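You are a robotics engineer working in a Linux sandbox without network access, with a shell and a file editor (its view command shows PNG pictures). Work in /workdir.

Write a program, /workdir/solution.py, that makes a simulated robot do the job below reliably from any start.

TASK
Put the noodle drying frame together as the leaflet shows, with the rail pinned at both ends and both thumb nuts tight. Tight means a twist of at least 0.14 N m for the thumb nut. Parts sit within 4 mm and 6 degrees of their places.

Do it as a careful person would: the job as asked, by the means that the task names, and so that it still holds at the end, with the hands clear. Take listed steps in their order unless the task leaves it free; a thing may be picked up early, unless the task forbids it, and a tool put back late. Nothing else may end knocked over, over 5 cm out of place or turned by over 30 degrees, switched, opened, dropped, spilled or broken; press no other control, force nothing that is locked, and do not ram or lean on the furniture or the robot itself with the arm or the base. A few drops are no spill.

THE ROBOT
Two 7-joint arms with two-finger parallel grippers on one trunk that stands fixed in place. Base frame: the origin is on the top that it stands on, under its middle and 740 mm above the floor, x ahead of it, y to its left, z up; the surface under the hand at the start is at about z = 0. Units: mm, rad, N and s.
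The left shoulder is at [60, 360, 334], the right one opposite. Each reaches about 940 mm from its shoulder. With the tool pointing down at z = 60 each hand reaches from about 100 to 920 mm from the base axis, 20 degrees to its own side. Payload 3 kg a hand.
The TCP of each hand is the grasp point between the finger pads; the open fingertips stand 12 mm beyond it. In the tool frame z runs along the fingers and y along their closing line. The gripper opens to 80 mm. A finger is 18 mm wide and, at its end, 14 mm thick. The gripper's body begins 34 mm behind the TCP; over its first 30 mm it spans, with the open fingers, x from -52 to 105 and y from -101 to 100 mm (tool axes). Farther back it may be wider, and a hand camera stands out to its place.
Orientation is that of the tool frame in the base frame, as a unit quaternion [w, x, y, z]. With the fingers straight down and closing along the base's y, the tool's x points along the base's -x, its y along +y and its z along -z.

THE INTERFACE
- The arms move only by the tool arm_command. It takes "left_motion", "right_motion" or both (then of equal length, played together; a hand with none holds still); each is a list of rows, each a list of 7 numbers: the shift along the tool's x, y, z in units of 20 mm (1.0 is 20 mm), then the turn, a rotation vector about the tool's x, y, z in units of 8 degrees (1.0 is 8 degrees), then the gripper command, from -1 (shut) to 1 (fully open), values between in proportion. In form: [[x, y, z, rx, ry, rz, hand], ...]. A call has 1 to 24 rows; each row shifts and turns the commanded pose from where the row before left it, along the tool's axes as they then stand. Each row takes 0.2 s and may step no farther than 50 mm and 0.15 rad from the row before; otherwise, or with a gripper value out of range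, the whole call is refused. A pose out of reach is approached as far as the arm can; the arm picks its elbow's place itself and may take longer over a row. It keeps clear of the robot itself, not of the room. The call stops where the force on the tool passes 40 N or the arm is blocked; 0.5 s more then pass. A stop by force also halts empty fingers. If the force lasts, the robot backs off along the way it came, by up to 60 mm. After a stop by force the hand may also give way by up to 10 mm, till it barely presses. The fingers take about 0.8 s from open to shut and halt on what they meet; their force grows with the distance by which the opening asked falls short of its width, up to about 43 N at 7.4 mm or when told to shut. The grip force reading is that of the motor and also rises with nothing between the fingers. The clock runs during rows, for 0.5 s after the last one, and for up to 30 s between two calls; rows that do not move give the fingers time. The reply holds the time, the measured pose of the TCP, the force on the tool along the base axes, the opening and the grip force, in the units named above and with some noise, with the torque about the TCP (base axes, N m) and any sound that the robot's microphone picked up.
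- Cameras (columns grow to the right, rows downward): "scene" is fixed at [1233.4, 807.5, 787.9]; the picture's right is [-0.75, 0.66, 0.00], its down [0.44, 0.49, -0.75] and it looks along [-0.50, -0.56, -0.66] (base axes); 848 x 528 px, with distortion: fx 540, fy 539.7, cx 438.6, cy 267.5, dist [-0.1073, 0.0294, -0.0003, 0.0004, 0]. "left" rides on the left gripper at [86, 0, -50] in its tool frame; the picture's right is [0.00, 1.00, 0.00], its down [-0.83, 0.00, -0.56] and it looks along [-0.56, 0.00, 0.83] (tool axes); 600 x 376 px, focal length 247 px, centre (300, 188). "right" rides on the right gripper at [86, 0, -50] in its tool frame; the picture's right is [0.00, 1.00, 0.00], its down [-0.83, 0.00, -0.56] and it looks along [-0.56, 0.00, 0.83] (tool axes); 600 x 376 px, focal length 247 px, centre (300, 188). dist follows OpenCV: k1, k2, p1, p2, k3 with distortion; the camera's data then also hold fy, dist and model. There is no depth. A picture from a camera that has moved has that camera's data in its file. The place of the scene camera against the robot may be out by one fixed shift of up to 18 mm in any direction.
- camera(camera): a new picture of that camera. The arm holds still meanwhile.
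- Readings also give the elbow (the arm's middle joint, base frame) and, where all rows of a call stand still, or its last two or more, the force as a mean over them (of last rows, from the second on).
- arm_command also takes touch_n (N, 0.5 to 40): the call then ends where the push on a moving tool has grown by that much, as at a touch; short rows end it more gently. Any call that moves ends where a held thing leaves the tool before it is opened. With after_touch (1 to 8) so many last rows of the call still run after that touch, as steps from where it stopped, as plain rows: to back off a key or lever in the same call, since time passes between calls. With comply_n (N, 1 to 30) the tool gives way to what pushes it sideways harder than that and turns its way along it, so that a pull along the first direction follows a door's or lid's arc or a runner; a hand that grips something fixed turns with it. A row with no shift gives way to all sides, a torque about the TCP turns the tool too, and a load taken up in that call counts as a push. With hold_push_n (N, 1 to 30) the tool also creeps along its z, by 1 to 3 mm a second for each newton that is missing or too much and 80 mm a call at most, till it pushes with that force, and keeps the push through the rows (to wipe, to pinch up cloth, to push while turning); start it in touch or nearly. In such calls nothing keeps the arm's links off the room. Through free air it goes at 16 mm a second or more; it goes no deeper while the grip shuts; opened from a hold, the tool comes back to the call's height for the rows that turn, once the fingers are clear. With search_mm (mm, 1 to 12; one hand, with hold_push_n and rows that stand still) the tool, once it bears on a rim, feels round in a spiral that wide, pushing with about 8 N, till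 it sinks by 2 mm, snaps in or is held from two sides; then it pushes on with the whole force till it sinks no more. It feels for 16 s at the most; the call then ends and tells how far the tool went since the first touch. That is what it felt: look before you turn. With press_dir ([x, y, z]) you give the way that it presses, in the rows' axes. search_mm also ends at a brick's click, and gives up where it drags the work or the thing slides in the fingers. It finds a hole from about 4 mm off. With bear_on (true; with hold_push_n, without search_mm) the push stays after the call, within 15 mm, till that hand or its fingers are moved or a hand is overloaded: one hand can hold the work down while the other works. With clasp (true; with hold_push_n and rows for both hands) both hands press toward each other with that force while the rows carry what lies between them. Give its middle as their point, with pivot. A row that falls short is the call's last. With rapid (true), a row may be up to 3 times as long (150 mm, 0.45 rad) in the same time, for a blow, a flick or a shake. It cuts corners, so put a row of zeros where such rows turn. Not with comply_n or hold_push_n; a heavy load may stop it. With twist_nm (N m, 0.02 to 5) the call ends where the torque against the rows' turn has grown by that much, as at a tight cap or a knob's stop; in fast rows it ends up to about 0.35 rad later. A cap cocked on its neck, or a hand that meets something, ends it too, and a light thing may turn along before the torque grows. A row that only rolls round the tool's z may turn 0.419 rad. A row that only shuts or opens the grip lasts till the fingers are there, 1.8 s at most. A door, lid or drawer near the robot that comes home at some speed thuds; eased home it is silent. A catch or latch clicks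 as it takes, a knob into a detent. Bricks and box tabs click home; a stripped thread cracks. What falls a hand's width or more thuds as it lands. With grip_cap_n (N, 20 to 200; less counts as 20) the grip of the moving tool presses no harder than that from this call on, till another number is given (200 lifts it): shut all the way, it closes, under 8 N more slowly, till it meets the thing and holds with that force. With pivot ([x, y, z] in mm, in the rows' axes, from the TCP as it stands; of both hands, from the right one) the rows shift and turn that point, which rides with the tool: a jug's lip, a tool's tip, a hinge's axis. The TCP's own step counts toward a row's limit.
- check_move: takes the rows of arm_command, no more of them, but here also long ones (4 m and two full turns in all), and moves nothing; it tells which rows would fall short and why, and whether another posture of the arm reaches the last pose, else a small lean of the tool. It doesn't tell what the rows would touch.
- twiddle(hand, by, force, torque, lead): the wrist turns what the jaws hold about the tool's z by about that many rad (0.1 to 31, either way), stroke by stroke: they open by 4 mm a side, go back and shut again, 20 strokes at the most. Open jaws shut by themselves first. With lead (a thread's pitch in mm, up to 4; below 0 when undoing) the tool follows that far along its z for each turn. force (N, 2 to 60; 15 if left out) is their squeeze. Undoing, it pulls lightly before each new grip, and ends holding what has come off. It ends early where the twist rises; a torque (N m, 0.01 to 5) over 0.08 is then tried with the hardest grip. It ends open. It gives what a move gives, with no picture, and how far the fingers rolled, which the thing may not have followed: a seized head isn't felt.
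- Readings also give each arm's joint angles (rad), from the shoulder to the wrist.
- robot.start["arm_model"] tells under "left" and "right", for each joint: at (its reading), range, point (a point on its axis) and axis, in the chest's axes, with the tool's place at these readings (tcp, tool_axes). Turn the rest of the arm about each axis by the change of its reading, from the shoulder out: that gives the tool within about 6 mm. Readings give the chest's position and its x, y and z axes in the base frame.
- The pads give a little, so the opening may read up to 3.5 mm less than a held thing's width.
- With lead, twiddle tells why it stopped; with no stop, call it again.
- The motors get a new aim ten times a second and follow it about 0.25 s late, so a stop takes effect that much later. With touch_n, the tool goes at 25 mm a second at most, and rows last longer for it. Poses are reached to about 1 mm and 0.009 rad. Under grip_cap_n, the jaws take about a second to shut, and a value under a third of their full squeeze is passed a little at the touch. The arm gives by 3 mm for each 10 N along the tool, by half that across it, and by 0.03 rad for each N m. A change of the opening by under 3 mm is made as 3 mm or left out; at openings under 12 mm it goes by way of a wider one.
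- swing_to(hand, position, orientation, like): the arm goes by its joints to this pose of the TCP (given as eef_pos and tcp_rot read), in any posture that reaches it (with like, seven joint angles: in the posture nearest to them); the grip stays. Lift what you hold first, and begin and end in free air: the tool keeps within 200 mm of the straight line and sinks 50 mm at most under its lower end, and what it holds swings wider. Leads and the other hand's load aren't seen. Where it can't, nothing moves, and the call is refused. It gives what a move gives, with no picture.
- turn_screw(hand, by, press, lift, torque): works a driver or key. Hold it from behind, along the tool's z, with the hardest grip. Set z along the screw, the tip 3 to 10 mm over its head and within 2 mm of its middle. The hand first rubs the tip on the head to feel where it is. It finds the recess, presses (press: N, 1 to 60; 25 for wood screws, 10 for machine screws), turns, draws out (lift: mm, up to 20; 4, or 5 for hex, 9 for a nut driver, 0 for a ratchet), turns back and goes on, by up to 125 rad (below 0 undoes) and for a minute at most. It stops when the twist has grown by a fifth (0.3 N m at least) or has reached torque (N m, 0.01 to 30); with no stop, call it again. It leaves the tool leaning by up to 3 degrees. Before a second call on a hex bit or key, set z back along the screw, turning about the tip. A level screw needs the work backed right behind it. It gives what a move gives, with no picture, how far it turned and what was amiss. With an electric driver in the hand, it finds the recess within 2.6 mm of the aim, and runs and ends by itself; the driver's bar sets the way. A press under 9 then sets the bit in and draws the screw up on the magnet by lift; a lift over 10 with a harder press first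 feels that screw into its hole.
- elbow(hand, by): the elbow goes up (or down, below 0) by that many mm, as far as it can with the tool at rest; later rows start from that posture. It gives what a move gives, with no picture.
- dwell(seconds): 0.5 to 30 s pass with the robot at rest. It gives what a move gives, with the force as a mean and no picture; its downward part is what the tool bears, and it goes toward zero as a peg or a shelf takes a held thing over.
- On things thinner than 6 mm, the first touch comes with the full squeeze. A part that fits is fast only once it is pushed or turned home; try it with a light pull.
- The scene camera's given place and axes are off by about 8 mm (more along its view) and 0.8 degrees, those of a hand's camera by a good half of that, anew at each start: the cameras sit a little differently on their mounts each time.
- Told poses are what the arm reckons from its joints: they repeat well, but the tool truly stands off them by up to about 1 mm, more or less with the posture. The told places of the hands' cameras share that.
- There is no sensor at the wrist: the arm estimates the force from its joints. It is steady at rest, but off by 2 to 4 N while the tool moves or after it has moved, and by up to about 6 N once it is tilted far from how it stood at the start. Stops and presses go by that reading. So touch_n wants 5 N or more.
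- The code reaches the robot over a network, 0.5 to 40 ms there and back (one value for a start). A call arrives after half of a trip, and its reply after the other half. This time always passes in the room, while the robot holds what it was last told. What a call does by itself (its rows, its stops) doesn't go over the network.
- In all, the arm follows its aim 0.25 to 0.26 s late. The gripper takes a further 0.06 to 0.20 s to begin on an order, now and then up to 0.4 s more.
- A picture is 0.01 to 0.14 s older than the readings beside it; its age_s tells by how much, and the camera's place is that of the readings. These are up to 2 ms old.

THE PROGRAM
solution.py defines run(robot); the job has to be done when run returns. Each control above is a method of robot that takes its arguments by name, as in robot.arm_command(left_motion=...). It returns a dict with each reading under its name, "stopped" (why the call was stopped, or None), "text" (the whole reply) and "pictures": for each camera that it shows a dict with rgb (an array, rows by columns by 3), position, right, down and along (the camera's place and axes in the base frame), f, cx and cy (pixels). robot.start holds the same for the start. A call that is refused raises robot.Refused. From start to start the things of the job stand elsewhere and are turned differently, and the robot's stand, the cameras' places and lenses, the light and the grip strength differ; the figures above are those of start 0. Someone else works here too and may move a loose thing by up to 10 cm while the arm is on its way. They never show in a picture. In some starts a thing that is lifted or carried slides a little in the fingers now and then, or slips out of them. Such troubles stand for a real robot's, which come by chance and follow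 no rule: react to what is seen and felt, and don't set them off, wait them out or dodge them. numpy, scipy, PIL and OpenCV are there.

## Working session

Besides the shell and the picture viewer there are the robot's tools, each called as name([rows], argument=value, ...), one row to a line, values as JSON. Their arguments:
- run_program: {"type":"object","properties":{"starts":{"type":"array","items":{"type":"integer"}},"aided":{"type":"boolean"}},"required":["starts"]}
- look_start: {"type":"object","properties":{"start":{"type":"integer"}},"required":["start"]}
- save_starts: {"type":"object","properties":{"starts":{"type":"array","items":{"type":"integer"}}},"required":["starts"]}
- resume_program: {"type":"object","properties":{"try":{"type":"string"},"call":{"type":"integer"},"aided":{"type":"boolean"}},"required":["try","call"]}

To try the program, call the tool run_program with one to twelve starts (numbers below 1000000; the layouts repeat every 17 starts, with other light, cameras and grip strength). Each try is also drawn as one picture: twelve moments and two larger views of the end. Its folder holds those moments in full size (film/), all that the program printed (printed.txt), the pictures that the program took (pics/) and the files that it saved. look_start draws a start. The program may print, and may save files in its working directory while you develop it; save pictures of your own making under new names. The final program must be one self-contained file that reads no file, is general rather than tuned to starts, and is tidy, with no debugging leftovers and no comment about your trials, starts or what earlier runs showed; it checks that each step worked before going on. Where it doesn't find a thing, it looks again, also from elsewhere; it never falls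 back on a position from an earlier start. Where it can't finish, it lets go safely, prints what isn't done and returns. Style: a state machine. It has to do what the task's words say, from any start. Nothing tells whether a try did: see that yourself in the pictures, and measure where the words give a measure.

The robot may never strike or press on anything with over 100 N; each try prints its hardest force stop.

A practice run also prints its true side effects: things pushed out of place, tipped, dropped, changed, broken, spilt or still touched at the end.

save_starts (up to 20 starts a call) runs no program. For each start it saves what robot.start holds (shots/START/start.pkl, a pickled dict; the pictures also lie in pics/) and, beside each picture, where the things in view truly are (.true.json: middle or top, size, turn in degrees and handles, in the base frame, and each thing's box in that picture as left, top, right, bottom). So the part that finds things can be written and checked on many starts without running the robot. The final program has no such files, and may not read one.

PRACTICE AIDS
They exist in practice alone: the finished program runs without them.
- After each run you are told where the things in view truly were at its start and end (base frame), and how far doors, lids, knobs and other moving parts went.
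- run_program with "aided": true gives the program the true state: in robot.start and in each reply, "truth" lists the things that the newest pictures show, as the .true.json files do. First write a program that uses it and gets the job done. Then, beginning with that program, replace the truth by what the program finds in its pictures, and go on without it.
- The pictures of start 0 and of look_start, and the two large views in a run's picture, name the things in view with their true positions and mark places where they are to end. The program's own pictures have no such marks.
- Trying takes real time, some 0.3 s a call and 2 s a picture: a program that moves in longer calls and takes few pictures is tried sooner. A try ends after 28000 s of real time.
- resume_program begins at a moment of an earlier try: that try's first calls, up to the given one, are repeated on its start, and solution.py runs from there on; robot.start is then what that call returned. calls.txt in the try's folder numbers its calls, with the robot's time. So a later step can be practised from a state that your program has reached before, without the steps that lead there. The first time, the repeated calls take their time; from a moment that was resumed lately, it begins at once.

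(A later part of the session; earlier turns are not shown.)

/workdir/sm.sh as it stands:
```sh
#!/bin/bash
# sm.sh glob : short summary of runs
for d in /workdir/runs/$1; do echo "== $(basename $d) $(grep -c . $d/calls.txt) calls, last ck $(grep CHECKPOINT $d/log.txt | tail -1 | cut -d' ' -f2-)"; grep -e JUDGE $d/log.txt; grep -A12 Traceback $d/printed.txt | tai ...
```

```bash
cd /workdir && ./sm.sh "039*" 170 12
```

```text
== 039_start85 710 calls, last ck 15 call 672 cpu 187.7
JUDGE upright 0.6 1.7 | rail 1.1 | pin 0.6 1.1 | arm 0.4 0.9 | nut 0.4 1.6 | rod 1.5 1.6 0.7 0.9 1.6 0.7 t 1310.6 yaw [0, 0] [0] [0, 0] [0, 0, 0, 0, 0, 0]
174:LOOSE rod [ 610.18 -348.14 15.97 0. -0. 166.74] [ 608.18 -344.14 15.97 0. -0. 166.74]
249:SHIFTED upright [-116.02 -0.08 27.25 -0.33 0.75 -0.1 ] [-115.89 0.09 28.53 -0.04 0.23 -0.03] 273 297
597:entered arm True [ 0.4 0.3 21.6] [-0.2 0.1 -0.4]
823:LOOSE nut [442. 630. 0. 0. 0. 0.] [448. 636. 0. 0. 0. 0.]
824:GONE nut [448. 636. 0. 0. 0. 0.]
825:TROUBLE something has been moved
859:SEEK 448.0 636.0 [('nut', [-0.05, 0.07, 192.65, -0.04, -0.05, -0.0], 0.96), ('nut', [510.33, 560.26, 0.0, 0.0, -0.0, -0.0], 0.97)] []
1105:SHIFTED rail [ 0.77 -0.04 97.83 0.25 -0.03 -0. ] [-0.18 -0.09 97.74 0.46 0.03 0.02] 1118 1131
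1235:SHIFTED rail [ 0.85 -0.18 97.63 -1.14 0.04 0.02] [-0.02 0.24 97.33 0.3 0.05 0.01] 1365 1444
1265:ASTRAY rod [5.9 0.84 0.06]
== 039_start86 759 calls, last ck 15 call 745 cpu 217.4
JUDGE upright 1.7 1.1 | rail 3.2 | pin 2.3 2.7 | arm 1.6 0.9 | nut 1.6 0.9 | rod 0.8 0.6 0.4 0.7 0.8 0.8 t 1342.9 yaw [-1, -1] [0] [0, -1] [0, -1, 0, 0, -1, 0]
130:SLID [ -3.2 -0.48 18.72 -173.23 30.64 -22.79] [ -2.96 0.19 18.73 -172.36 30.46 -26.23] 0.4347346849684496 0.8852459016393442
233:TROUBLE the upright has slipped out of the fingers
266:SEEK 824.7195875940807 445.8910639113574 [('nut', [588.0, -382.0, 0.0, 0.0, 0.0, 0.0], 0.98), ('upright', [825.51, 446.49, 8.01, -125.97, 2.84, 125.97], 0.95)] []
457:SHIFTED upright [-116.05 0.36 28.24 -0.79 2.03 -0. ] [-115.99 -0. 28.41 -1.62 -1.9 -0.33] 742 810
468:SHIFTED upright [-115.81 -0.17 27.86 -1.26 -1.58 -0.73] [-115.66 0.09 28.35 -1.68 1.88 -0.28] 761 806
479:SHIFTED upright [-116.08 0.3 28.18 -0.77 1.65 -0.08] [-116.03 0.03 28.27 -1.51 -1.89 -0.31] 735 807
490:SHIFTED upright [-115.81 0.1 27.93 -1.19 -1.11 -1.16] [-115.69 0.12 28.41 -2. 2.18 -0.35] 759 832
513:SHIFTED plank [628.35 123.43 -0.93 -0.02 -0.03 83.56] [628.43 122.13 -0.27 -0.03 -0.03 83.47] 685 724
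514:SHIFTED upright [-115.92 0.28 28.48 -0.18 0.63 -1.45] [-116.08 0.12 28.53 -0.98 -0.61 -0.33] 724 864
860:SHIFTED rail [ 0.2 0.28 97.59 -0.26 0.03 -0.04] [-1.2 0.24 97.45 -0.3 0.05 -0.06] 801 863
871:SHIFTED arm [ 0.13 -0.11 170.35 0.14 -0.6 0.92] [ 0.2 -0.15 170.2 -0.04 -0.38 -0.96] 743 801
917:TROUBLE the fingers missed the nut
== 039_start87 244 calls, last ck 01 call 169 cpu 117.3
JUDGE upright 1.5 231.0 | rail 146.3 | pin 270.6 193.7 | arm 530.5 328.7 | nut 336.0 506.0 | rod 316.9 318.7 323.3 341.9 354.3 368.7 t 419.4 yaw [0, -82] [4] [10, 4] [-88, -88, -88, -88, -88, -88]
129:SLID [ -0.05 0.18 15.69 179.33 -15.48 -0.08] [ 0.79 0.09 13.22 -178.71 15.42 -7.85] 0.41605778169540925 0.5358320928855219
152:LOOSE upright [ 784.78 449.76 8.7 127.08 0.55 -127.02] [ 790.62 460.43 8.7 125.58 3.77 -125.53]
156:TROUBLE the hand met something over the upright
174:LOOSE upright [ 791.91 462.52 8.64 126.95 0.83 -126.89] [ 797.73 473.18 8.64 125.45 4.04 -125.39]
176:GONE upright [ 801.49 474.42 8.65 126.56 1.68 -126.5 ]
190:SEEK 801.4864973487017 474.422455789266 [('nut', [480.0, -202.0, 0.0, 0.0, 0.0, 0.0], 0.96), ('upright', [840.06, 474.37, 8.02, 126.69, 1.29, -126.69], 0.95)] []
274:TROUBLE no upright can be taken to its place
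285:TROUBLE no upright can be taken to its place
307:TROUBLE no upright can be taken to its place
327:TROUBLE no upright can be taken to its place
347:TROUBLE no upright can be taken to its place
367:TROUBLE no upright can be taken to its place
== 039_start88 692 calls, last ck 15 call 653 cpu 154.2
JUDGE upright 1.3 1.3 | rail 0.5 | pin 1.0 1.0 | arm 1.2 1.2 | nut 1.2 1.2 | rod 3.1 2.4 0.8 2.2 1.6 1.1 t 1229.7 yaw [0, 0] [0] [0, 0] [0, 0, 0, 0, 0, 0]
202:SHIFTED upright [115.72 0.13 28.72 -0.12 0.28 -0.36] [115.62 0.23 28.72 0.07 0. -0.12] 390 406
378:SHIFTED upright [116.15 -0.08 28.28 0.27 0.84 -0.74] [115.68 0.16 28.44 0.27 1.52 -0.53] 785 852
633:TROUBLE the nut does not sit in the fingers as it should
672:TROUBLE the nut does not sit in the fingers as it should
1088:SHIFTED rail [ 0.79 0.04 97.99 -0.22 -0.02 0. ] [ 1.91 0.04 97.9 -0.42 -0.09 -0.03] 1135 1140
1203:SHIFTED rail [ 1.07 0.3 97.98 -0.28 -0.05 -0.14] [-0.93 0.3 97.98 -0.28 -0.06 -0.2 ] 906 909
1249:ASTRAY rod [-2.4 0.95 0.39]
== 039_start89 823 calls, last ck 15 call 805 cpu 237.3
JUDGE upright 1.5 1.3 | rail 0.5 | pin 0.6 0.6 | arm 1.4 1.2 | nut 1.4 1.2 | rod 0.7 0.7 0.4 1.4 1.5 2.7 t 1476.5 yaw [0, 0] [0] [0, 0] [0, 0, 0, 0, 0, 0]
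96:TROUBLE the nut has slipped out of the fingers
134:SEEK 572.3669486926167 -334.01853240605095 [('nut', [583.19, -216.04, -0.0, 0.0, 0.0, -0.01], 0.97), ('nut', [577.65, -305.76, -1.41, -0.9, 6.22, 2.1], 0.92)] []
144:LOOSE nut [ 585.19 -214.04 -0. 0. 0. -0.01] [ 585.19 -214.04 -0. 0. 0. -0.01]
145:GONE nut [ 585.19 -214.04 -0. 0. 0. -0.01]
146:TROUBLE something has been moved
182:SEEK 585.1851595798837 -214.03740915564663 [('nut', [577.65, -305.76, -1.41, -0.9, 6.22, 2.1], 0.92), ('nut', [564.75, -118.73, 0.0, -0.0, 0.0, -0.0], 0.98)] []
204:SLID [ 0.82 -0.07 16.41 -59.6 -163.79 3.16] [ 1.14 -0.17 14.04 61.49 168.97 0.17] 0.3876878068558258 0.8315138383242016
422:SLID [-124.54 -0.31 64.99 -175.71 -0.1 38.84] [-121.33 -0.04 67.69 -175.18 0. 41.16] 0.7783442654109795 0.8045060682397402
587:SHIFTED plank [ 384.68 -122.4 -0.67 0. 0. 95.6 ] [ 383.98 -117.3 -0.91 0.02 -0.02 95.77] 559 736
588:SHIFTED upright [116.25 0.19 28.29 1.84 -0.29 0.39] [115.64 -0.1 28.3 -0.04 2.26 0.31] 736 850
602:SHIFTED upright [115.61 0.12 28.29 -0.71 2.14 -2.42] [115.58 0.12 28.18 -0.29 0.01 0.01] 791 884
645:SHIFTED upright [-115.76 -0.2 29.39 -0. 1.03 0.42] [-115.66 -0.04 28.22 0.16 0.52 0.18] 450 486
== 039_start90 776 calls, last ck 15 call 760 cpu 309.4
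JUDGE upright 1.2 0.7 | rail 1.1 | pin 0.8 1.8 | arm 1.1 0.6 | nut 1.1 0.6 | rod 1.5 1.3 0.3 1.3 1.0 3.0 t 1435.3 yaw [0, -1] [0] [0, -1] [0, 0, 0, 0, 0, 0]
207:TROUBLE the upright has slipped out of the fingers
236:SEEK 775.959586510603 369.6305063884035 [('nut', [552.0, 662.0, 0.0, 0.0, 0.0, 0.0], 0.99), ('upright', [779.39, 374.9, 8.01, 122.7, 9.44, -122.7], 0.95)] []
476:SHIFTED upright [115.75 0.58 28.65 -0.83 -0.72 -0.26] [115.77 0.67 28.2 -0.27 -2.23 -0.04] 796 831
487:SHIFTED upright [116.09 0.55 28.6 -0.16 0.81 0.31] [115.99 0.54 28.67 -0.38 1.2 0.15] 791 813
498:SHIFTED upright [115.72 0.49 28.6 -1.16 -0.68 -0.32] [115.73 0.59 28.64 -0.59 -2.22 -0.08] 799 830
509:SHIFTED upright [116.17 0.5 28.44 0.02 0.56 0.45] [116.02 0.49 28.5 -0.13 1.42 0.13] 755 809
520:SHIFTED upright [115.89 0.48 28.66 -0.82 0.34 -0.02] [115.71 0.62 28.66 0.16 -2.16 -0.03] 791 842
602:SLID [-11.08 0.25 17.58 10.4 119.94 5.98] [-12.4 0.45 16.53 10.73 124.12 5.68] 0.5032902433723061 0.9616797268275223
913:SHIFTED plank [594.26 136.83 -0.57 -0.01 -0. 104.19] [594.37 136.55 -0.45 -0.02 -0. 104.24] 515 701
1088:SHIFTED rail [-2.63 0.78 98.09 -0.11 -0.01 -0.04] [-6.63 0.91 98.08 -0.18 -0.02 -0.02] 413 423
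1104:SHIFTED rail [-5.98 0.13 97.57 -0.21 -0.09 0.01] [-3.84 -0.01 97.23 -0.44 -0.15 0.02] 931 938
1269:TROUBLE no rod can be taken to its place
== 039_start91 717 calls, last ck 15 call 676 cpu 184.0
JUDGE upright 1.0 1.2 | rail 0.5 | pin 1.3 1.3 | arm 0.9 1.1 | nut 0.9 1.1 | rod 2.8 0.7 1.0 2.7 0.8 0.9 t 1313.3 yaw [0, 0] [0] [0, 0] [0, 0, 0, 0, 0, 0]
165:SLID [-10.89 -0.03 16.78 26.01 117.8 15.01] [-10.9 -0.12 18.2 26.78 121.36 14.4 ] 0.7867834618936592 0.9487179487179487
282:TROUBLE the fingers missed the rail
303:GONE rail [754.14 140.24 10.26 -0.02 -0.01 88.82]
327:SEEK 754.1385122121258 140.24069300561533 [('nut', [444.0, -130.0, 0.0, 0.0, 0.0, 0.0], 0.96), ('rail', [786.11, 88.17, 10.01, 121.59, 132.73, -0.0], 0.96)] []
796:SHIFTED arm [ -0.22 0.12 170.02 -0.52 1.87 -1.31] [ -0.2 0.16 169.87 -0.15 0.78 0.32] 818 920
806:SHIFTED arm [ -0.15 0.17 169.85 -0.11 0.62 0.85] [ -0.16 0.12 169.9 -0.23 0.6 -0.4 ] 860 932
1032:SHIFTED plank [642.71 163.12 0.23 -0.01 -0.01 97.44] [642.74 162.74 0.26 -0.02 -0.02 97.37] 479 588
1033:SHIFTED rail [ 0.71 0.11 98.01 -0.03 0.02 -0.09] [-1.29 0.13 98.01 -0.03 0.03 -0.16] 588 594
1175:SHIFTED rail [-0.07 -0.48 97.94 0.09 0.03 -0.12] [-2.06 -0.13 97.98 0.02 0.02 -0.09] 1059 1079
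1266:ASTRAY rod [2.24 0.86 0.47]
1267:ASTRAY rod [2.24 1.14 0.44]
1301:TROUBLE no hand can get at the rod in the frame
== 039_start92 638 calls, last ck 15 call 623 cpu 191.0
JUDGE upright 1.3 1.3 | rail 1.1 | pin 1.8 1.9 | arm 1.9 1.2 | nut 1.2 1.2 | rod 0.7 0.7 0.8 1.0 0.4 0.5 t 1236.7 yaw [0, 0] [0] [0, 0] [0, 0, 0, 0, 0, 0]
132:SLID [ -3.7 -0.26 18.93 63.5 153.29 8.45] [ -4.94 -0.39 19.46 62.71 151.39 9.61] 0.4657534246575342 0.9295774647887324
534:GONE arm [563.37 628.4 0. -0. -0. 92.82]
535:TROUBLE something has been moved
567:SEEK 563.366028413786 628.3982432191827 [('nut', [372.0, 734.0, 0.0, 0.0, 0.0, 0.0], 0.94), ('arm', [520.85, 664.86, 0.02, -0.0, 0.0, 92.99], 0.97)] []
753:SHIFTED arm [ 0.06 0.09 170.38 0.05 0.35 -0.31] [ 0.03 0.04 170.34 0.02 0.18 -1.4 ] 873 970
843:SHIFTED upright [-115.36 -0.21 27.88 -0.37 0.34 -0.75] [-115.5 -0.04 28.05 0.27 0.28 -0.83] 852 970
862:SHIFTED arm [ 0.03 -0.21 170.37 -0.33 -0.23 -1.04] [ -0.08 -0.21 170.32 -0.25 0.1 -0.41] 915 1004
872:SHIFTED arm [ -0.12 0.09 170.12 0.01 0.35 -0.17] [ 0.04 -0.06 170.26 -0.23 -0.14 -1.35] 896 1016
972:SHIFTED upright [115.86 0.01 28.15 -0.02 0.65 -0.39] [116.01 0.03 28.09 0.06 -0.13 -0.17] 483 572
== 039_start94 750 calls, last ck 15 call 683 cpu 193.8
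JUDGE upright 1.1 2.0 | rail 0.5 | pin 0.6 0.8 | arm 0.1 0.9 | nut 0.9 1.9 | rod 0.8 2.2 2.1 1.9 2.8 0.8 t 1387.1 yaw [0, -1] [0] [0, 0] [0, 0, 0, 0, 0, 0]
313:SLID [-124.04 0.07 65.66 -0.07 -155.05 -0.01] [-116.44 -0.11 68.15 0.02 -152.82 -0.11] 0.8434953432883098 0.8287259778848545
461:TROUBLE the fingers missed the rail
485:ASTRAY rail [-14.11 -0.56 -0.28]
662:SHIFTED rail [-0.17 0.32 97.79 -0.37 -0.06 -0.11] [-2.17 0.42 97.66 -0.5 -0.06 -0.06] 370 381
1276:ASTRAY rod [2.23 0.82 0.38]
1279:TROUBLE no hand can get at the rod in the frame
1310:ASTRAY rail [ 2.39 0.12 -0.57]
1311:ASTRAY rod [2.83 0.8 0.42]
== 039_start96 684 calls, last ck 15 call 670 cpu 208.0
JUDGE upright 2.0 0.9 | rail 1.1 | pin 1.9 2.0 | arm 1.7 0.3 | nut 1.9 0.7 | rod 0.5 1.9 0.8 0.3 0.9 1.6 t 1272.7 yaw [0, 0] [0] [0, 0] [0, 0, 0, 0, 0, 0]
688:SHIFTED upright [-115.92 -0.01 27.99 0.56 0.09 -1.05] [-115.92 0.01 27.95 -0.18 0.13 -0.5 ] 417 446
769:SHIFTED upright [-115.75 0.06 28.15 0.07 0.24 -1.01] [-115.55 0. 28.14 0.05 -0.02 -1.16] 783 873
1120:SHIFTED rail [-0.71 -0.22 98.02 -0.04 -0.01 -0.06] [-2.71 -0.3 98.03 -0.06 -0.02 -0.07] 651 654
1136:SHIFTED rail [-2.32 -0.25 97.97 -0.04 0.01 -0.07] [ 1.8 -0.33 97.95 -0. 0.03 -0.05] 1021 1025
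== 039_start98 727 calls, last ck 15 call 671 cpu 172.3
JUDGE upright 0.8 1.7 | rail 1.1 | pin 1.3 0.6 | arm 0.6 1.9 | nut 0.6 1.6 | rod 1.1 1.8 1.2 1.1 1.7 1.4 t 1327.9 yaw [0, 0] [0] [0, 0] [0, 0, 0, 0, 0, 0]
187:entered upright True [-0.9 -2.6 25.2] [ 1.1 -2.1 -2.2]
199:entered upright True [-1.7 -4.1 26.3] [ 1.4 0.1 -1.2]
211:entered upright True [-0.8 -2.9 25.5] [ 0. -1.2 -1.1]
673:SLID [ 0.61 0.14 15.58 127.23 126.62 0.85] [ -12.79 0.06 15.98 -126.36 -126.09 1.89] 0.39564990234653735 0.6241513446436396
723:SLID [ -0.4 -0.02 15.18 -132.2 121.65 -0.62] [ 1.51 -0.06 13.55 -131.65 121.15 -1.79] 0.707324641927923 0.8819593375356306
816:SHIFTED arm [ -0.04 -0.37 170.35 -0.14 0.67 -0.84] [ 0. -0.32 170.44 0.01 0.01 0.33] 918 1030
827:SHIFTED arm [ -0.24 -0.17 170.49 0.08 0.67 0.48] [ 0. -0.25 170.42 0. 0.16 -0.8 ] 854 981
936:SHIFTED arm [ -0.06 -0.43 170.24 -0.15 -0.76 -0.48] [ -0.57 -0.3 170.19 -0.11 0.84 0.68] 801 970
946:SHIFTED arm [ -0.08 -0.42 170.19 0.06 0.37 1.55] [ -0.42 -0.31 170.15 -0.06 0.81 0.19] 811 949
1268:ASTRAY rail [ 2.38 0.32 -0.62]
1269:ASTRAY rod [-2.36 -0.57 0.41]
== 039_start99 647 calls, last ck 15 call 632 cpu 170.5
JUDGE upright 1.0 1.5 | rail 1.1 | pin 2.1 2.4 | arm 0.8 1.4 | nut 0.8 1.4 | rod 1.2 1.1 1.7 1.2 1.0 1.2 t 1202.8 yaw [-2, -1] [-1] [-1, -1] [0, 0, 0, 0, 0, 0]
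83:LOOSE nut [845.19 72.25 0. 0. 0. 0. ] [841.19 70.25 0. 0. 0. 0. ]
84:GONE nut [838.26 69.35 0. 0. 0. 0. ]
85:TROUBLE something has been moved
120:SEEK 838.2592923246336 69.35064257134749 [('nut', [776.26, 14.23, 0.0, 0.0, 0.0, -0.0], 0.97), ('nut', [813.45, 142.62, 0.0, 0.0, -0.0, 0.0], 0.96)] []
526:SHIFTED plank [581.82 142.63 0.06 -0.01 0.01 92.61] [581.76 143.27 -0.19 -0.02 0.02 92.63] 181 243
630:SHIFTED rail [-0.54 0.43 97.79 -0.44 -0.01 -0.03] [-0.83 0.65 97.6 -0.62 -0.07 -0.15] 447 453
870:SHIFTED rail [ 1.17 -0.15 97.48 -0.26 -0.04 0.02] [ 2.28 -0.11 97.26 -0.26 -0.1 0.03] 834 838
1086:SHIFTED rail [ 0.45 -0.19 97.48 -0.27 -0.03 0.04] [-3.55 -0.25 97.48 -0.29 -0.03 0.04] 632 637
```

```bash
cd /workdir && grep -n "TROUBLE" runs/039_start87/log.txt | head -3; N=$(grep -n "TROUBLE" runs/039_start87/log.txt | head -1 | cut -d: -f1); sed -n "$((N-40)),$((N+70))p" runs/039_start87/log.txt | cut -c1-220
```

```text
156:TROUBLE the hand met something over the upright
274:TROUBLE no upright can be taken to its place
285:TROUBLE no upright can be taken to its place
#78 camera scene
   = v018s
  hole right -1 [0. 0. 1.] 142 0.2
#79 t=145.2 arm_c r [747.4, -42.0, 61.2] F[0.4, -2.5, 2.0] gap 39.3 {'rows': 4} 
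#80 t=148.0 arm_c r [747.2, -42.1, 16.3] F[-0.3, -2.8, 1.0] gap 39.3 {'touch_n': 15, 'rows': 11} 
#81 t=149.3 arm_c r [747.2, -42.2, 16.1] F[-0.3, -2.9, 1.1] gap 23.7 {'rows': 2} 
#82 t=150.7 arm_c r [747.4, -42.6, 70.9] F[1.5, -2.5, -1.4] gap 23.7 {'rows': 4} 
STATE relay
#83 t=152.2 swing r [684.6, -83.9, 66.2] F[1.7, 0.1, 1.4] gap 23.7 {'dq': 0.027} 
#84 t=153.7 swing r [594.7, -139.5, 62.9] F[0.5, -1.8, 0.2] gap 23.7 {'dq': 0.054} 
#85 t=155.2 swing r [479.8, -202.4, 61.1] F[0.9, -1.1, -1.0] gap 23.7 {'dq': 0.044} 
#86 camera right
   = v019r
SLID [ -0.05   0.18  15.69 179.33 -15.48  -0.08] [   0.79    0.09   13.22 -178.71   15.42   -7.85] 0.41605778169540925 0.5358320928855219
#87 t=158.5 arm_c r [478.3, -201.4, 16.6] F[1.3, -0.6, 1.6] gap 23.7 {'touch_n': 7, 'rows': 14} STOP the force on the tool changed by a
#88 t=159.6 arm_c r [478.3, -201.4, 16.6] F[1.6, -0.8, 1.1] gap 36.8 {'rows': 2} 
#89 t=161.1 arm_c r [474.9, -201.0, 56.0] F[0.1, -1.5, -2.2] gap 36.8 {'rows': 5} 
#90 t=162.9 arm_c r [474.6, -201.2, 55.9] F[0.7, -1.6, -1.7] gap 79.6 {'rows': 2} 
#91 camera right
   = v020r
#92 camera scene
   = v021s
STATE choose
PLAN upright left 0.22 [779.6  448.82   8.02] [  -8.83   -0.     55.   -147.44   -0.03 -103.23] False cpu 68.6
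STATE pick
#93 t=183.1 swing r [539.5, -405.8, 157.9] F[1.5, -1.6, -0.8] gap 79.6 {'dq': 0.033} 
  SWING from [0.049, 0.086, -0.129, 2.501, -0.232, 0.499, -2.372] like [-0.26 -0.13 -0.23  2.4  -0.19  0.84 -2.38] to [ 481. -599.  272.] got [-0.159, -0.138, -0.325, 2.396, -0.206, 0.846, -2.361]
#94 t=184.4 swing r [480.7, -599.1, 271.6] F[0.9, -2.3, 1.8] gap 79.6 {'dq': 0.098} 
#95 t=185.8 swing r [329.4, -720.4, 380.2] F[2.5, -1.1, -1.2] gap 79.6 {'dq': 0.024} 
#96 t=187.2 swing l [506.0, 689.4, 303.6] F[-2.5, -1.2, -0.5] gap 79.8 {'dq': 0.026} 
#97 t=188.6 swing l [648.2, 590.8, 196.9] F[1.5, -0.8, -0.5] gap 79.8 {'dq': 0.012} 
#98 t=189.9 swing l [724.5, 447.6, 71.6] F[-0.2, 0.4, -1.9] gap 79.8 {'dq': 0.033} 
#99 camera left
   = v022l
#100 camera scene
   = v023s
LOOSE upright [ 784.78  449.76    8.7   127.08    0.55 -127.02] [ 790.62  460.43    8.7   125.58    3.77 -125.53]
#101 t=192.1 arm_c l [736.5, 462.1, 62.3] F[1.3, -1.4, -1.5] gap 59.8 {'rows': 4} 
#102 t=194.7 arm_c l [737.8, 462.3, 31.1] F[0.0, -1.2, -0.5] gap 59.8 {'touch_n': 15, 'rows': 11} STOP the force on the tool changed by a
#103 t=195.8 arm_c l [735.8, 461.6, 61.1] F[-0.6, -1.3, -1.9] gap 59.8 {'rows': 3} 
TROUBLE the hand met something over the upright
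STATE recover
#104 t=197.4 dwell r [329.9, -719.9, 380.0] F[1.0, -1.2, -0.7] gap 79.6 {'seconds': 1} 
#105 t=199.7 arm_c l [722.6, 461.3, 98.8] F[0.8, -1.6, -4.7] gap 59.8 {'touch_n': 20, 'rows': 5} 
STATE inspect
#106 t=201.9 swing l [738.8, 304.3, 177.4] F[1.2, -1.3, 1.1] gap 59.8 {'dq': 0.011} 
#107 t=203.2 swing l [696.3, 169.8, 276.2] F[-1.5, -1.0, -1.9] gap 59.8 {'dq': 0.016} 
#108 t=204.6 swing l [607.2, 76.7, 382.8] F[-0.2, -1.5, -0.3] gap 59.8 {'dq': 0.011} 
#109 t=206.7 arm_c l [607.6, 75.3, 382.7] F[-0.8, -0.9, -0.5] gap 79.8 {'rows': 2} 
#110 camera left
   = v024l
#111 t=208.0 swing l [648.9, 194.1, 350.8] F[-0.7, -2.9, -0.5] gap 79.8 {'dq': 0.047} 
#112 t=209.4 swing l [682.8, 322.1, 346.3] F[1.4, -3.7, 1.2] gap 79.8 {'dq': 0.006} 
#113 camera left
   = v025l
#114 camera scene
   = v026s
  fit plank 0.99/278
LOOSE upright [ 791.91  462.52    8.64  126.95    0.83 -126.89] [ 797.73  473.18    8.64  125.45    4.04 -125.39]
  hole left 1 [0. 0. 1.] 435 0.15
GONE upright [ 801.49  474.42    8.65  126.56    1.68 -126.5 ]
  skew []
STATE choose
#115 t=213.3 swing l [739.9, 377.9, 284.6] F[-0.2, -1.7, 1.5] gap 79.8 {'dq': 0.008} 
#116 t=214.7 swing l [776.6, 453.0, 244.7] F[-0.1, -1.8, -0.9] gap 79.8 {'dq': 0.011} 
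#117 camera left
   = v027l
#118 t=216.1 swing l [776.9, 573.5, 243.9] F[-0.4, -2.2, -2.2] gap 79.8 {'dq': 0.041} 
#119 camera left
   = v028l
#120 camera scene
   = v029s
  hole left 1 [0. 0. 1.] 339 0.17
  hole left 1 [0. 0. 1.] 401 0.17
SEEK 801.4864973487017 474.422455789266 [('nut', [480.0, -202.0, 0.0, 0.0, 0.0, 0.0], 0.96), ('upright', [840.06, 474.37, 8.02, 126.69, 1.29, -126.69], 0.95)] []
FETCH arm inf False
PLAN upright left 3.06 [780.57 372.4    8.05] [  -6.45   -0.     15.   -127.27   -0.02 -127.27] [529. 554.   8.] cpu 101.9
STATE pick
#121 t=247.3 swing l [775.7, 480.1, 144.7] F[0.6, -0.9, -1.0] gap 79.8 {'dq': 0.013} 
#122 t=249.0 swing l [765.6, 373.0, 69.6] F[-0.1, 0.9, 0.5] gap 79.8 {'dq': 0.006} 
#123 camera left
   = v030l
#124 camera scene
   = v031s
  hole left 1 [0. 0. 1.] 160 0.2
  hole left 1 [0. 1. 0.] 160 0.99
#125 t=250.9 arm_c l [765.9, 372.9, 59.5] F[0.7, -0.6, -2.6] gap 59.8 {'rows': 4} 
#126 t=253.7 arm_c l [765.5, 372.6, 14.5] F[-1.4, -1.7, 0.7] gap 59.8 {'touch_n': 15, 'rows': 11} 
#127 t=255.3 arm_c l [765.5, 372.7, 14.5] F[-0.6, -2.5, -1.1] gap 45.6 {'rows': 2} 
#128 t=256.6 arm_c l [765.8, 373.2, 69.1] F[0.1, -3.1, -3.8] gap 45.6 {'rows': 4} 
STATE relay
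#129 t=258.2 swing l [659.7, 468.9, 57.4] F[0.8, -2.2, -3.4] gap 45.6 {'dq': 0.008} 
#130 t=259.7 swing l [513.5, 554.1, 59.0] F[-0.9, -1.5, -4.4] gap 45.6 {'dq': 0.006} 
#131 camera left
   = v032l
  grip upright 0.95 123
#132 t=263.2 arm_c l [514.7, 553.9, 14.5] F[0.6, -2.2, -1.0] gap 45.6 {'touch_n': 7, 'rows': 14} STOP the force on the tool changed by a
   near left [-0.129, 0.525, -0.215, 2.354, 0.38, 0.295, -0.681] [60. 60. 60. 60. 60. 60. 37. 26. 37. 60.]
#133 t=264.3 arm_c l [514.7, 553.9, 14.4] F[0.4, -2.3, -0.9] gap 57.5 {'rows': 2} 
#134 t=265.8 arm_c l [514.7, 553.9, 54.8] F[0.0, -1.8, -1.8] gap 57.5 {'rows': 5} 
#135 t=267.2 arm_c l [514.7, 554.0, 54.7] F[-0.1, -1.8, -1.7] gap 79.6 {'rows': 2} 
#136 camera left
   = v033l
#137 camera scene
   = v034s
STATE choose
PLAN upright left 1.19 [529. 554.   8.] [ -8.42   0.    55.   142.8    0.   109.58] False cpu 116.2
STATE pick
#138 t=282.1 swing l [511.4, 535.5, 103.4] F[-0.9, -1.9, -2.0] gap 79.6 {'dq': 0.005} 
#139 t=283.4 swing l [497.2, 537.1, 160.3] F[-0.9, -0.7, -3.0] gap 79.6 {'dq': 0.029} 
#140 t=284.7 swing l [465.0, 550.7, 199.8] F[0.2, -2.0, -1.4] gap 79.6 {'dq': 0.03} 
```

```bash
cd /workdir && N=$(grep -n "TROUBLE no upright" runs/039_start87/log.txt | head -1 | cut -d: -f1); sed -n "$((N-25)),$((N+30))p" runs/039_start87/log.txt | cut -c1-220; ls runs/039_start87 runs/039_start87/film; cat src/h_picking.py
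```

```text
#158 t=307.8 swing l [639.3, 151.4, 176.2] F[1.9, -1.3, -0.8] gap 45.8 {'dq': 0.015} 
#159 t=309.1 swing l [631.4, 55.9, 123.5] F[1.0, -2.3, 1.9] gap 45.8 {'dq': 0.011} 
#160 camera left
   = v038l
  grip upright 0.92 94
  fit upright 0.92/101
  aim inhand [-51.04   0.43  22.98  -0.02 104.99  -0.07] host [644.52 156.82   0.     0.     0.    82.5 ]
#161 t=311.5 arm_c l [643.4, 35.2, 114.8] F[0.7, -2.8, 1.0] gap 45.8 {'rows': 8} 
  over [-3.  -3.7 31.9] [ 0.7 -2.8  1. ]
#162 t=317.0 arm_c l [631.8, 50.5, 102.1] F[1.5, -3.0, 1.5] gap 45.8 {'touch_n': 12, 'rows': 24} 
#163 t=318.1 arm_c l [631.8, 50.3, 99.0] F[0.7, -3.1, 0.5] gap 45.8 {'touch_n': 12, 'rows': 2} 
entered upright False [-0.  -0.8 15.7] [ 0.7 -3.1  0.5]
#164 t=319.6 arm_c l [631.2, 50.6, 84.5] F[0.7, -2.6, 6.5] gap 45.8 {'touch_n': 10, 'rows': 5} 
home [-0.  -0.4  1.3] [ 0.7 -2.6  6.5]
#165 t=321.2 arm_c l [631.2, 50.6, 84.4] F[-0.5, -1.6, 2.5] gap 55.6 {'rows': 2} 
#166 t=323.5 arm_c l [636.6, 88.5, 93.0] F[0.6, -1.8, 1.8] gap 55.6 {'rows': 5} 
#167 t=324.8 arm_c l [636.6, 88.5, 92.9] F[0.6, -1.8, 1.7] gap 79.8 {'rows': 2} 
#168 camera left
   = v039l
#169 camera scene
   = v040s
  fit plank 0.99/113 upright 0.97/153
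seated upright [ 0.18  0.35 -1.15 -0.08  0.2   0.38] host [644.54 155.89  -0.41  -0.01   0.    82.86]
STATE choose
CHECKPOINT 01 call 169 cpu 117.3
TROUBLE no upright can be taken to its place
STATE recover
#170 t=327.6 dwell r [330.1, -719.9, 379.8] F[-1.2, -1.8, -0.8] gap 79.6 {'seconds': 1} 
#171 t=329.9 arm_c l [641.8, 126.8, 102.7] F[1.0, -2.6, 0.9] gap 79.8 {'touch_n': 20, 'rows': 5} 
STATE inspect
#172 camera scene
   = v041s
  fit plank 0.98/71 upright 0.95/51
  skew [np.float64(0.29)]
  inspect upright [ 0.03  0.03 -0.01  0.03  0.32  0.29] 0.95 49 [0.91 0.89]
STATE choose
TROUBLE no upright can be taken to its place
STATE recover
#173 t=340.6 dwell r [330.1, -719.9, 379.8] F[-1.2, -1.8, -0.8] gap 79.6 {'seconds': 1} 
#174 t=343.0 arm_c l [641.4, 126.8, 143.4] F[1.3, -0.2, 0.4] gap 79.8 {'touch_n': 20, 'rows': 5} 
STATE inspect
#175 t=344.2 swing l [649.2, 97.8, 190.0] F[-1.0, -1.7, 0.6] gap 79.8 {'dq': 0.007} 
#176 t=345.4 swing l [653.0, 75.8, 266.7] F[-1.5, -3.2, -1.1] gap 79.8 {'dq': 0.004} 
#177 t=346.6 swing l [648.7, 62.2, 382.1] F[0.3, -2.0, -2.0] gap 79.8 {'dq': 0.004} 
#178 camera left
   = v042l
#179 t=347.9 swing l [685.0, 175.8, 356.2] F[-1.1, -2.0, 0.8] gap 79.8 {'dq': 0.003} 
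#180 t=349.0 swing l [713.8, 301.0, 352.0] F[0.8, -2.4, -1.1] gap 79.8 {'dq': 0.008} 
#181 camera left
   = v043l
#182 camera scene
   = v044s
  fit plank 0.99/247 upright 0.94/161
  hole left -1 [0. 0. 1.] 443 0.23
  hole left 1 [0. 0. 1.] 423 0.14
  skew [np.float64(0.07)]
runs/039_start87:
calls.txt
ck_00.pkl
ck_01.pkl
film
film.png
log.txt
pics
printed.txt
solution.py
v001s.pkl
v002l.pkl
v003l.pkl
v004r.pkl
v005r.pkl
v006r.pkl
v007r.pkl
v008r.pkl
v009l.pkl
v010l.pkl
v011l.pkl
v012l.pkl
v013s.pkl
v014l.pkl
v015l.pkl
v016s.pkl
v017r.pkl
v018s.pkl
v019r.pkl
v020r.pkl
v021s.pkl
v022l.pkl
v023s.pkl
v024l.pkl
v025l.pkl
v026s.pkl
v027l.pkl
v028l.pkl
v029s.pkl
v030l.pkl
v031s.pkl
v032l.pkl
v033l.pkl
v034s.pkl
v035l.pkl
v036s.pkl
v037l.pkl
v038l.pkl
v039l.pkl
v040s.pkl
v041s.pkl
v042l.pkl
v043l.pkl
v044s.pkl
v045l.pkl
v046l.pkl
v047s.pkl
v048l.pkl
v049l.pkl
v050s.pkl
v051l.pkl
v052l.pkl
v053s.pkl
v054l.pkl
v055l.pkl
v056s.pkl
v057l.pkl
v058l.pkl
v059s.pkl
v060l.pkl
v061l.pkl
v062s.pkl

runs/039_start87/film:
00_0s.png
01_17s.png
02_50s.png
03_97s.png
04_118s.png
05_151s.png
06_202s.png
07_249s.png
08_289s.png
09_337s.png
10_390s.png
11_419s.png
# ----------------------------------------------------------------------------
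# Choosing a grip and picking a part up
# ----------------------------------------------------------------------------

def handling(**values):
    return SimpleNamespace(**values)


def any_way_round(step):
    return [turn(Z, angle) for angle in range(0, 360, step)]


def grips(stations, tilts, rise=0.0):
    return [(station, tilt, rise) for station in stations for tilt in tilts]


END_FOR_END = any_way_round(180)
ROUND = {"pin": 18.0, "nut": 24.8, "rod": 12.0}     # widths
PIN_HEAD = [(8.5, -60, 0), (9.5, -52, 0), (8.5, -67, 0)]
TILTS = (0, -20, 20, -40)

# centre and axis: where and along what the part is gripped; bite: how far the fingertips reach
# below the centre; slack: opening over its width; grips: how far from the centre, with what tilt
# and how much higher, the best first; moving: grips that are good enough to move it elsewhere;
# seated: grips for a part that is in the frame; rests: the ways in which it may be put down.
# A rail or an arm that lies on the wrong face is stood on end, to be taken by its other faces,
# and a nut that lies upside down is tipped on to its rim.
HANDLING = {
    "upright": handling(centre=(0, 0, 55), axis=Z, bite=6, slack=(14, 8, 4), symmetry=END_FOR_END,
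                        grips=grips([0], (20, 15, 10, 0)), moving=grips((0, 40, -40, 90), TILTS), seated=[],
                        rests=RESTS["upright"]),
    "rail": handling(centre=(0, 0, 0), axis=X, bite=7.5, slack=(14, 8, 4),
                     symmetry=END_FOR_END + [turn(X, 180), turn(Y, 180)],
                     grips=grips([12 - RAIL_END], (25, 20, 15)) + grips([7], (-65, -72), RAIL_END - 18),
                     moving=grips((0, 60, 120), TILTS) + grips((0, 60, 120), (0, -20), 8) + [(-120, 20, 0)],
                     seated=[(-RAIL_END - 5, 25, 0), (RAIL_END + 5, -45, 0), (-25, 0, 0), (RAIL_END + 5, -78, 0)],
                     rests=[RESTS["rail"][0], shift(0, 0, RAIL_END) @ turn(Y, 90), RESTS["rail"][1]]),
    "arm": handling(centre=(0, 0, 11), axis=Y, bite=8, slack=(14, 8, 4), symmetry=END_FOR_END,
                    grips=grips([0], (0, -12, 12, -24, 24)) + [(4, -75, 0), (-4, 75, 0), (4, -66, 0)],
                    moving=grips((47, 77, -77), TILTS) + grips((47, 77), [0], 8), seated=grips([0], (0, -12, 12), 2),
                    rests=[pose(), shift(0, 0, 108) @ turn(X, 90) @ shift(0, 0, -11), *RESTS["arm"][1:]]),
    "pin": handling(centre=(0, 0, 10), axis=Z, bite=6, slack=(14, 8, 4), symmetry=any_way_round(5),
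                    grips=PIN_HEAD + [(-5, 20, 0), (-5, 10, 0), (-10, 20, 0), (-13, 25, 0)],
                    moving=PIN_HEAD + grips((0, -5), TILTS), seated=PIN_HEAD, rests=RESTS["pin"]),
    "nut": handling(centre=(0, 0, 8), axis=Z, bite=4, slack=(14, 8, 4), symmetry=any_way_round(15),
                    grips=grips([0], (0, -15, 25)) + [(3, -35, 0)],
                    moving=grips([0], (0, -15, -25)) + [(0, 25, -1.5), (3, -35, 0), (4, -45, 0), (3, -50, -1),
                                                        (3, -40, 2), (3, -45, 4), (3, -40, 5)],
                    seated=[(0, 0, 0)],
                    rests=RESTS["nut"][:2] + [shift(0, 0, 14) @ turn(Y, 105) @ shift(0, 0, -8), RESTS["nut"][2]]),
    "rod": handling(centre=(0, 0, 0), axis=X, bite=4.5, slack=(12, 5), symmetry=END_FOR_END,
                    grips=grips((0, 30, 60), (0, -15, 15, -30)), moving=grips((0, 70, 130, -130), TILTS),
                    seated=grips((0, 40), (0, -15)), rests=RESTS["rod"][1:2]),
}


def fingertip_depth(tilt):
    """How far the lowest corner of the fingers stands under the TCP."""
    return 12 * np.cos(np.radians(tilt)) + 9 * abs(np.sin(np.radians(tilt)))


def held_round(part, local):
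    """Whether the fingers are on the round side of a part whose pose is given in the tool's axes."""
    return part.kind in ROUND and abs(local[1, :3] @ HANDLING[part.kind].axis) < 0.7


def width_of(part, local):
    if held_round(part, local):
        return ROUND[part.kind]
    return float(np.ptp(corners(part.shape.hull.moved(local))[..., 1]))


def between_pads(part, local):
    """A held part's pose once the pads have squared and centred it."""
    if held_round(part, local):
        axis = local[:3, :3] @ HANDLING[part.kind].axis
        square = aligned(axis, axis * (1, 0, 1))
    else:
        across = local[:3, np.abs(local[1, :3]).argmax()]
        square = aligned(across, Y * np.sign(across[1]))
    local = square @ local
    return shift(0, -carry(local, part.shape.middle())[1], 0) @ local


def grip_groups(part, choices):
    """Groups of equivalent tool poses on a resting part, each with its cost.
    A pin or a nut that lies on its side can also be taken by its ends."""
    h, T = HANDLING[part.kind], part.world()
    centre, middle, axis = carry(T, h.centre), carry(T, part.shape.middle()), T[:3, :3] @ h.axis

    def tool(point, yaw, tilt, rise=0.0):
        return shift(*point[:2], max(point[2] - h.bite + rise, 2.5) + fingertip_depth(tilt)) @ tool_turn(yaw, tilt)

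    if abs(axis[2]) < 0.7:
        groups = [(way, [heading(way)]) for way in (axis, -axis)]
        for tilt, side in itertools.product((*TILTS, -60), both(90)) if part.kind in ("pin", "nut") else ():
            yield 3.0, [tool(middle, heading(axis) + side, tilt)]
    else:
        yaws = heading(T[:3, np.abs(T[2, :3]).argmin()]) + np.arange(0, 360, 10)
        groups = [(None, yaws)] if part.kind in ROUND else [(None, [yaw]) for yaw in yaws[::9]]
    for (k, (station, tilt, rise)), (way, yaws) in itertools.product(enumerate(choices), groups):
        yield 0.3 * min(k, 8), [tool(centre + station * (turn(Z, yaw)[:3, 0] if way is None else way), yaw, tilt, rise)
                                for yaw in yaws]


def best_route(arm, routes, opening, obstacles, near=None, tries=14, room=0.8):
    """Of the routes of the tool, the one that the arm follows best: cost, index, first posture."""
    routes = np.array(routes)
    bulk = arm.hand_bulk(opening).moved(routes)
    gaps = bulk.gaps(obstacles, 8)
    costs = np.where(gaps.min((1, 2)) > room, (8 - gaps[..., :len(arm.palm)].min((1, 2))) / 8, np.inf)
    usable = np.flatnonzero(np.isfinite(costs))
    if not len(usable):
        return np.inf, None, None
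    strain, joints = arm.postures(routes[usable], obstacles, near, tries)
    best = np.argmin(strain + costs[usable])
    return strain[best] + costs[usable[best]], usable[best], joints[best, 0]


def tool_routes(part, grip, paths):
    """The tool's routes that take a part so gripped along one of the paths, any way round."""
    routes = [[T @ S @ grip for T in path] for path in paths for S in HANDLING[part.kind].symmetry]
    return [route + [route[-1] @ shift(0, 0, -RETREAT)] for route in routes]


def covered(place, part):
    """Whether another part lies on a loose one."""
    others = Boxes.joined([p.shape.solid.moved(p.local) for p in place.loose() if p is not part and p.kind != "block"])
    lifted = np.array([shift(0, 0, rise) @ part.local for rise in (10, 20, 30)])
    return part.parent is None and part.shape.solid.moved(lifted).gaps(others).min() < -3


def pick_options(place, part, choices, narrowly=False):
    """Yields the ways in which a hand can take a resting part, if need be with little room to spare."""
    obstacles = place.obstacles(ignoring=[part])
    own, pads = part.shape.hull.moved(part.world()), Boxes.spanning((both(9), both(4), (-6, 12)))
    for cost, tools in [] if covered(place, part) else grip_groups(part, choices):
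        local = inverse(tools[0]) @ part.world()
        width, span = width_of(part, between_pads(part, local)), width_of(part, local)
        routes = [[shift(0, 0, rise) @ tool for rise in (HOVER + 10, 25, 12, 0)] for tool in tools]
        for hand in place.hands.values():
            arm = hand.slim_arm if narrowly else hand.arm
            if hand.arm.palm.moved(tools[0]).gaps(own).min() < 0.5 or pads.moved(tools[0]).gaps(own).min() > -3:
                continue
            for k, slack in enumerate(HANDLING[part.kind].slack):
                strain, best, joints = best_route(arm, routes, span + slack, obstacles, hand.joints)
                if np.isfinite(strain):
                    yield SimpleNamespace(cost=cost + strain + k, hand=hand, part=part, width=width, joints=joints,
                                          opening=span + slack, grip=inverse(part.world()) @ tools[best], rest=None)
                    break


def best_option(place, options, paths):
    """Of the ways to take a part, the best from which the hand can go on along one of the paths."""
    best = None
    for option in sorted(options, key=lambda o: o.cost):
        if best is None or option.cost < best.cost:
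            routes = tool_routes(option.part, option.grip, paths)
            obstacles = place.obstacles([option.part])
            cost = option.cost + best_route(option.hand.arm, routes, option.width + 5, obstacles)[0]
            if np.isfinite(cost) and (best is None or cost < best.cost):
                best = SimpleNamespace(**{**vars(option), "cost": cost})
    return best


def plan_pick(place, part, paths):
    return best_option(place, pick_options(place, part, HANDLING[part.kind].grips), paths)


IN_HAND = (0.5, 0.3, 0.5, 0.25, 0.3, 0.25)      # leeway of a held part, in the tool's axes
SLID = (3, 0.4, 3, 0.4, 4, 0.4)                 # the same once it has slid


@contextlib.contextmanager
def kept_lengthwise(part):
    """Keeps a rod from being slid along by fits to close views, which show its ends badly."""
    before = part.local
    yield
    if part.kind == "rod":
        part.local = part.local @ shift((inverse(part.local) @ before)[0, 3], 0, 0)


def approach(place, plan):
    """Takes the open hand to over a part, as planned."""
    hand = plan.hand
    place.park(place.other(hand))
    hand.open()
    place.travel(hand, plan.joints, shift(0, 0, HOVER + 10) @ plan.part.world() @ plan.grip)


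def descend(place, plan):
    """Lowers the fingers round the part."""
    hand, tool = plan.hand, plan.part.world() @ plan.grip
    hand.opening = plan.opening
    hand.glide(shift(0, 0, HOVER) @ tool, rest=3)
    if hand.glide(shift(0, 0, 18) @ tool, tool, step=5, rest=1, touch_n=15):
        hand.glide(shift(0, 0, HOVER) @ tool, step=12)
        if plan.part.parent is None:
            place.felt = Boxes.joined([place.felt, fingers(plan.opening).grown(-3).moved(tool)])
        raise Trouble(f"the hand met something over the {plan.part.kind}")


def take_hold(place, plan):
    hand = plan.hand
    descend(place, plan)
    hand.set_fingers(0)
    if abs(hand.gap - plan.width + 1.5) > 3.5:
        hand.set_fingers(plan.opening)
        raise Trouble(f"the fingers missed the {plan.part.kind}")
    hand.held_width = plan.width


def pick_up(place, plan):
    """Takes a part as planned, after a close look at it, and lifts it."""
    hand, part = plan.hand, plan.part
    approach(place, plan)
    views = [place.picture(hand.name), place.picture("scene")]
    with kept_lengthwise(part):
        search(views[:1], part, place.parts, (4, 4, 0, 0, 0, 0))
        fit(views[:1], [part], {part: (1.5, 1.5, 0.7, 0.1, 0.1, 2)}, place.parts)
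    if place.check_loose(views, part.local[:3, 3]):
        raise Trouble("something has been moved")
    take_hold(place, plan)
    place.felt = Boxes()
    part.attach(hand.name, between_pads(part, inverse(hand.pose) @ part.local))
    hand.load = part
    hand.glide(shift(0, 0, 10) @ hand.aim, shift(0, 0, HOVER + 10) @ hand.aim, step=15)


def onlookers(views, hand):
    """The leeway of the hands' poses in views from other hands than this one."""
    return {view.tools[view.mount.parent]: (1, 1, 1, 0.15, 0.15, 0.15) for view in views
            if view.mount.parent and not (hand and view.mount is hand.mount)}


def check_grip(place, hand, views):
    """Finds how the held part sits in the fingers, also where it has slid; tells whether it could.
    A nut that is seen along its axis shows too little for that."""
    part = hand.load
    if part.kind == "nut" and angle_between(hand.mount.local[:3, 3] - part.local[:3, 3], part.local[:3, 2]) < 17:
        return False
    first = fit(views, [part], {part: IN_HAND, **onlookers(views, hand)}, place.parts)
    if first.share(part) < 0.85:
        slid = Part(part.kind, part.anchor, hand.name)
        others = [p for p in place.parts if p is not part]
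        with kept_lengthwise(slid):
            search(views, slid, others, (14, 0, 14, 0, 20, 0))
        second = fit(views, [slid], {slid: SLID, **onlookers(views, hand)}, others)
        if second.amount(slid) > 1.15 * first.amount(part) + 2:
            print('SLID',six(part.local),six(slid.local),first.share(part),second.share(slid),file=LOG)
            part.attach(hand.name, slid.local)
            return not second.under(0.45, slid)
    print('  grip',part.kind,round(first.share(part),2),round(first.amount(part)),file=LOG)
    return not first.under(0.45, part)


def let_go(hand, slack):
    """Opens the fingers a little and draws the hand back."""
    hand.load = None
    hand.set_fingers(hand.held_width + slack)
    hand.glide(hand.aim @ shift(0, 0, -15), hand.aim @ shift(0, 0, -RETREAT), step=12)


def bring(place, hand, paths):
    """Carries the held part to the start of the best path; tells which one that is and
    relabels the part so that it follows the path as it stands."""
    part = hand.load
    symmetry = HANDLING[part.kind].symmetry
    routes, obstacles = tool_routes(part, inverse(part.local), paths), place.obstacles_for(hand)
    for room in (0.8, -0.7):
        cost, best, joints = best_route(hand.arm, routes, hand.gap + 5, obstacles, hand.joints, 40, room)
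        if np.isfinite(cost):
            part.attach(hand.name, part.local @ inverse(symmetry[best % len(symmetry)]))
            place.travel(hand, joints, routes[best][0])
            return best // len(symmetry)
    raise NoRoom(f"the {part.kind} cannot be brought to its place as it is held")


def set_down_path(rest):
    return [shift(0, 0, rise) @ rest for rise in (HOVER, 20, 1.5)]


def spare_rests(place, part, rest):
    """Poses in which a part would rest that way on bare table, with room round it
    and away from the table's edges, the handiest first."""
    turns = []
    for T in (turn(Z, yaw) @ rest for yaw in range(0, 360, 45)):
        if all(apart(T @ S, other)[1] > 10 for S in HANDLING[part.kind].symmetry for other in turns):
            turns.append(T)
    clear = 4 * cv2.distanceTransform(place.bare_table.astype(np.uint8), cv2.DIST_L2, 3)
    rests = np.array([shift(spot) @ T for spot in ground(REACH, 4)[::9, ::9][clear[::9, ::9] > 20] for T in turns])
    points = np.vstack([corners(part.shape.hull).reshape(-1, 3), part.shape.inner_points()[:60]])
    outlines = points @ rests[:, :2, :3].transpose(0, 2, 1) + rests[:, None, :2, 3]
    bare = sample(clear, (outlines - np.array(REACH)[:, 0]) / 4).min(1)
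    inside = np.minimum(outlines - place.table_top[:, 0], place.table_top[:, 1] - outlines).min((1, 2))
    others = [p.shape.hull.moved(p.local) for p in place.parts if p is not part and p.parent is None]
    room = part.shape.hull.moved(rests).gaps(Boxes.joined(others + [place.site()]), 100).min(1)
    stretch = np.min([np.linalg.norm(rests[:, :2, 3] - h.arm.points[0, :2], axis=1) for h in place.hands.values()], 0)
    distance = np.linalg.norm(rests[:, :2, 3] - part.world(place.tools())[:2, 3], axis=1)
    costs = distance / 4 + 2 * np.maximum(np.abs(stretch - 570) - 110, 0) - 2 * room - 3 * np.minimum(inside, 170)
    cramped, chosen = (room < 35) | (bare < 30) | (inside < 60), []
    for k in np.lexsort((costs, cramped)):
        if (room[k] > 15 and bare[k] > 20 and inside[k] > 30 and len(chosen) < 60
                and all(length(rests[k] - T) > 80 or length((rests[k] - T)[:3, :3]) > 0.1 for T in chosen)):
            chosen.append(rests[k])
    return chosen


def relays(place, part):
    """Yields, for each way in which a part may rest, the plans that put it down so on a spare spot."""
    choices = HANDLING[part.kind].moving
    options = list(pick_options(place, part, choices)) or list(pick_options(place, part, choices, narrowly=True))

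    def plans(rests):
        misses = 0
        for rest in rests:
            plan = best_option(place, options, [set_down_path(rest)])
            if plan:
                plan.rest = rest
                yield plan
            misses = 0 if plan else misses + 1
            if misses > 30:
                return

    for way in HANDLING[part.kind].rests if options else []:
        yield plans(spare_rests(place, part, way))


def plan_relay(place, part, paths, future=None, limit=np.inf):
    """A way to move a part to a spot from which it can be taken along one of the paths
    for less than the limit, once things stand as they do in the future workplace."""
    future = copy.copy(future or place)
    others = [p for p in future.parts if p is not part]
    for plans in relays(place, part):
        good = []
        for plan in plans:
            future.parts = others + [Part(part.kind, plan.rest)]
            onward = plan_pick(future, future.parts[-1], paths)
            if onward and onward.cost < limit:
                plan.cost += onward.cost
                good.append(plan)
                if len(good) == 4:
                    break
        if good:
            return min(good, key=lambda plan: plan.cost)
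    return None


def plan_move(place, parts):
    """A way to move one of the parts that have not been moved yet to a spot with room round it."""
    return next((plan for part in parts if part not in place.moved
                 for plans in relays(place, part) for plan in plans), None)


def set_down(place, hand, rests):
    """Puts the held part down on the table in one of the poses, and sees whether it stays there."""
    part = hand.load
    rest = rests[bring(place, hand, [set_down_path(T) for T in rests])]
    seen = check_grip(place, hand, [place.picture(hand.name)])
    tool = rest @ inverse(part.local)
    stopped = hand.glide(shift(0, 0, 12) @ tool, shift(0, 0, -1) @ tool, step=4, touch_n=7, rest=1)
    if seen and stopped and hand.pose[2, 3] > tool[2, 3] + 5:
        hand.glide(shift(0, 0, HOVER) @ tool, step=12)
        place.bare_table &= np.linalg.norm(ground(REACH, 4) - rest[:3, 3] * (1, 1, 0), axis=2) > 40
        raise Trouble(f"something is in the way where the {part.kind} was to be put down")
    part.attach(None, rest)
    place.moved.append(part)
    let_go(hand, 12)
    hand.open()
    place.check_loose([place.picture(hand.name), place.picture("scene")], rest[:3, 3])


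def put_aside(place, hand):
    """Puts the held part down wherever there is room for it."""
    place.park(place.other(hand))
    for way in HANDLING[hand.load.kind].rests:
        rests = spare_rests(place, hand.load, way)
        for first in range(0, len(rests), 5):
            with contextlib.suppress(NoRoom):
                return set_down(place, hand, rests[first:first + 5])
    raise Trouble(f"there is no room to put the {hand.load.kind} down")
```

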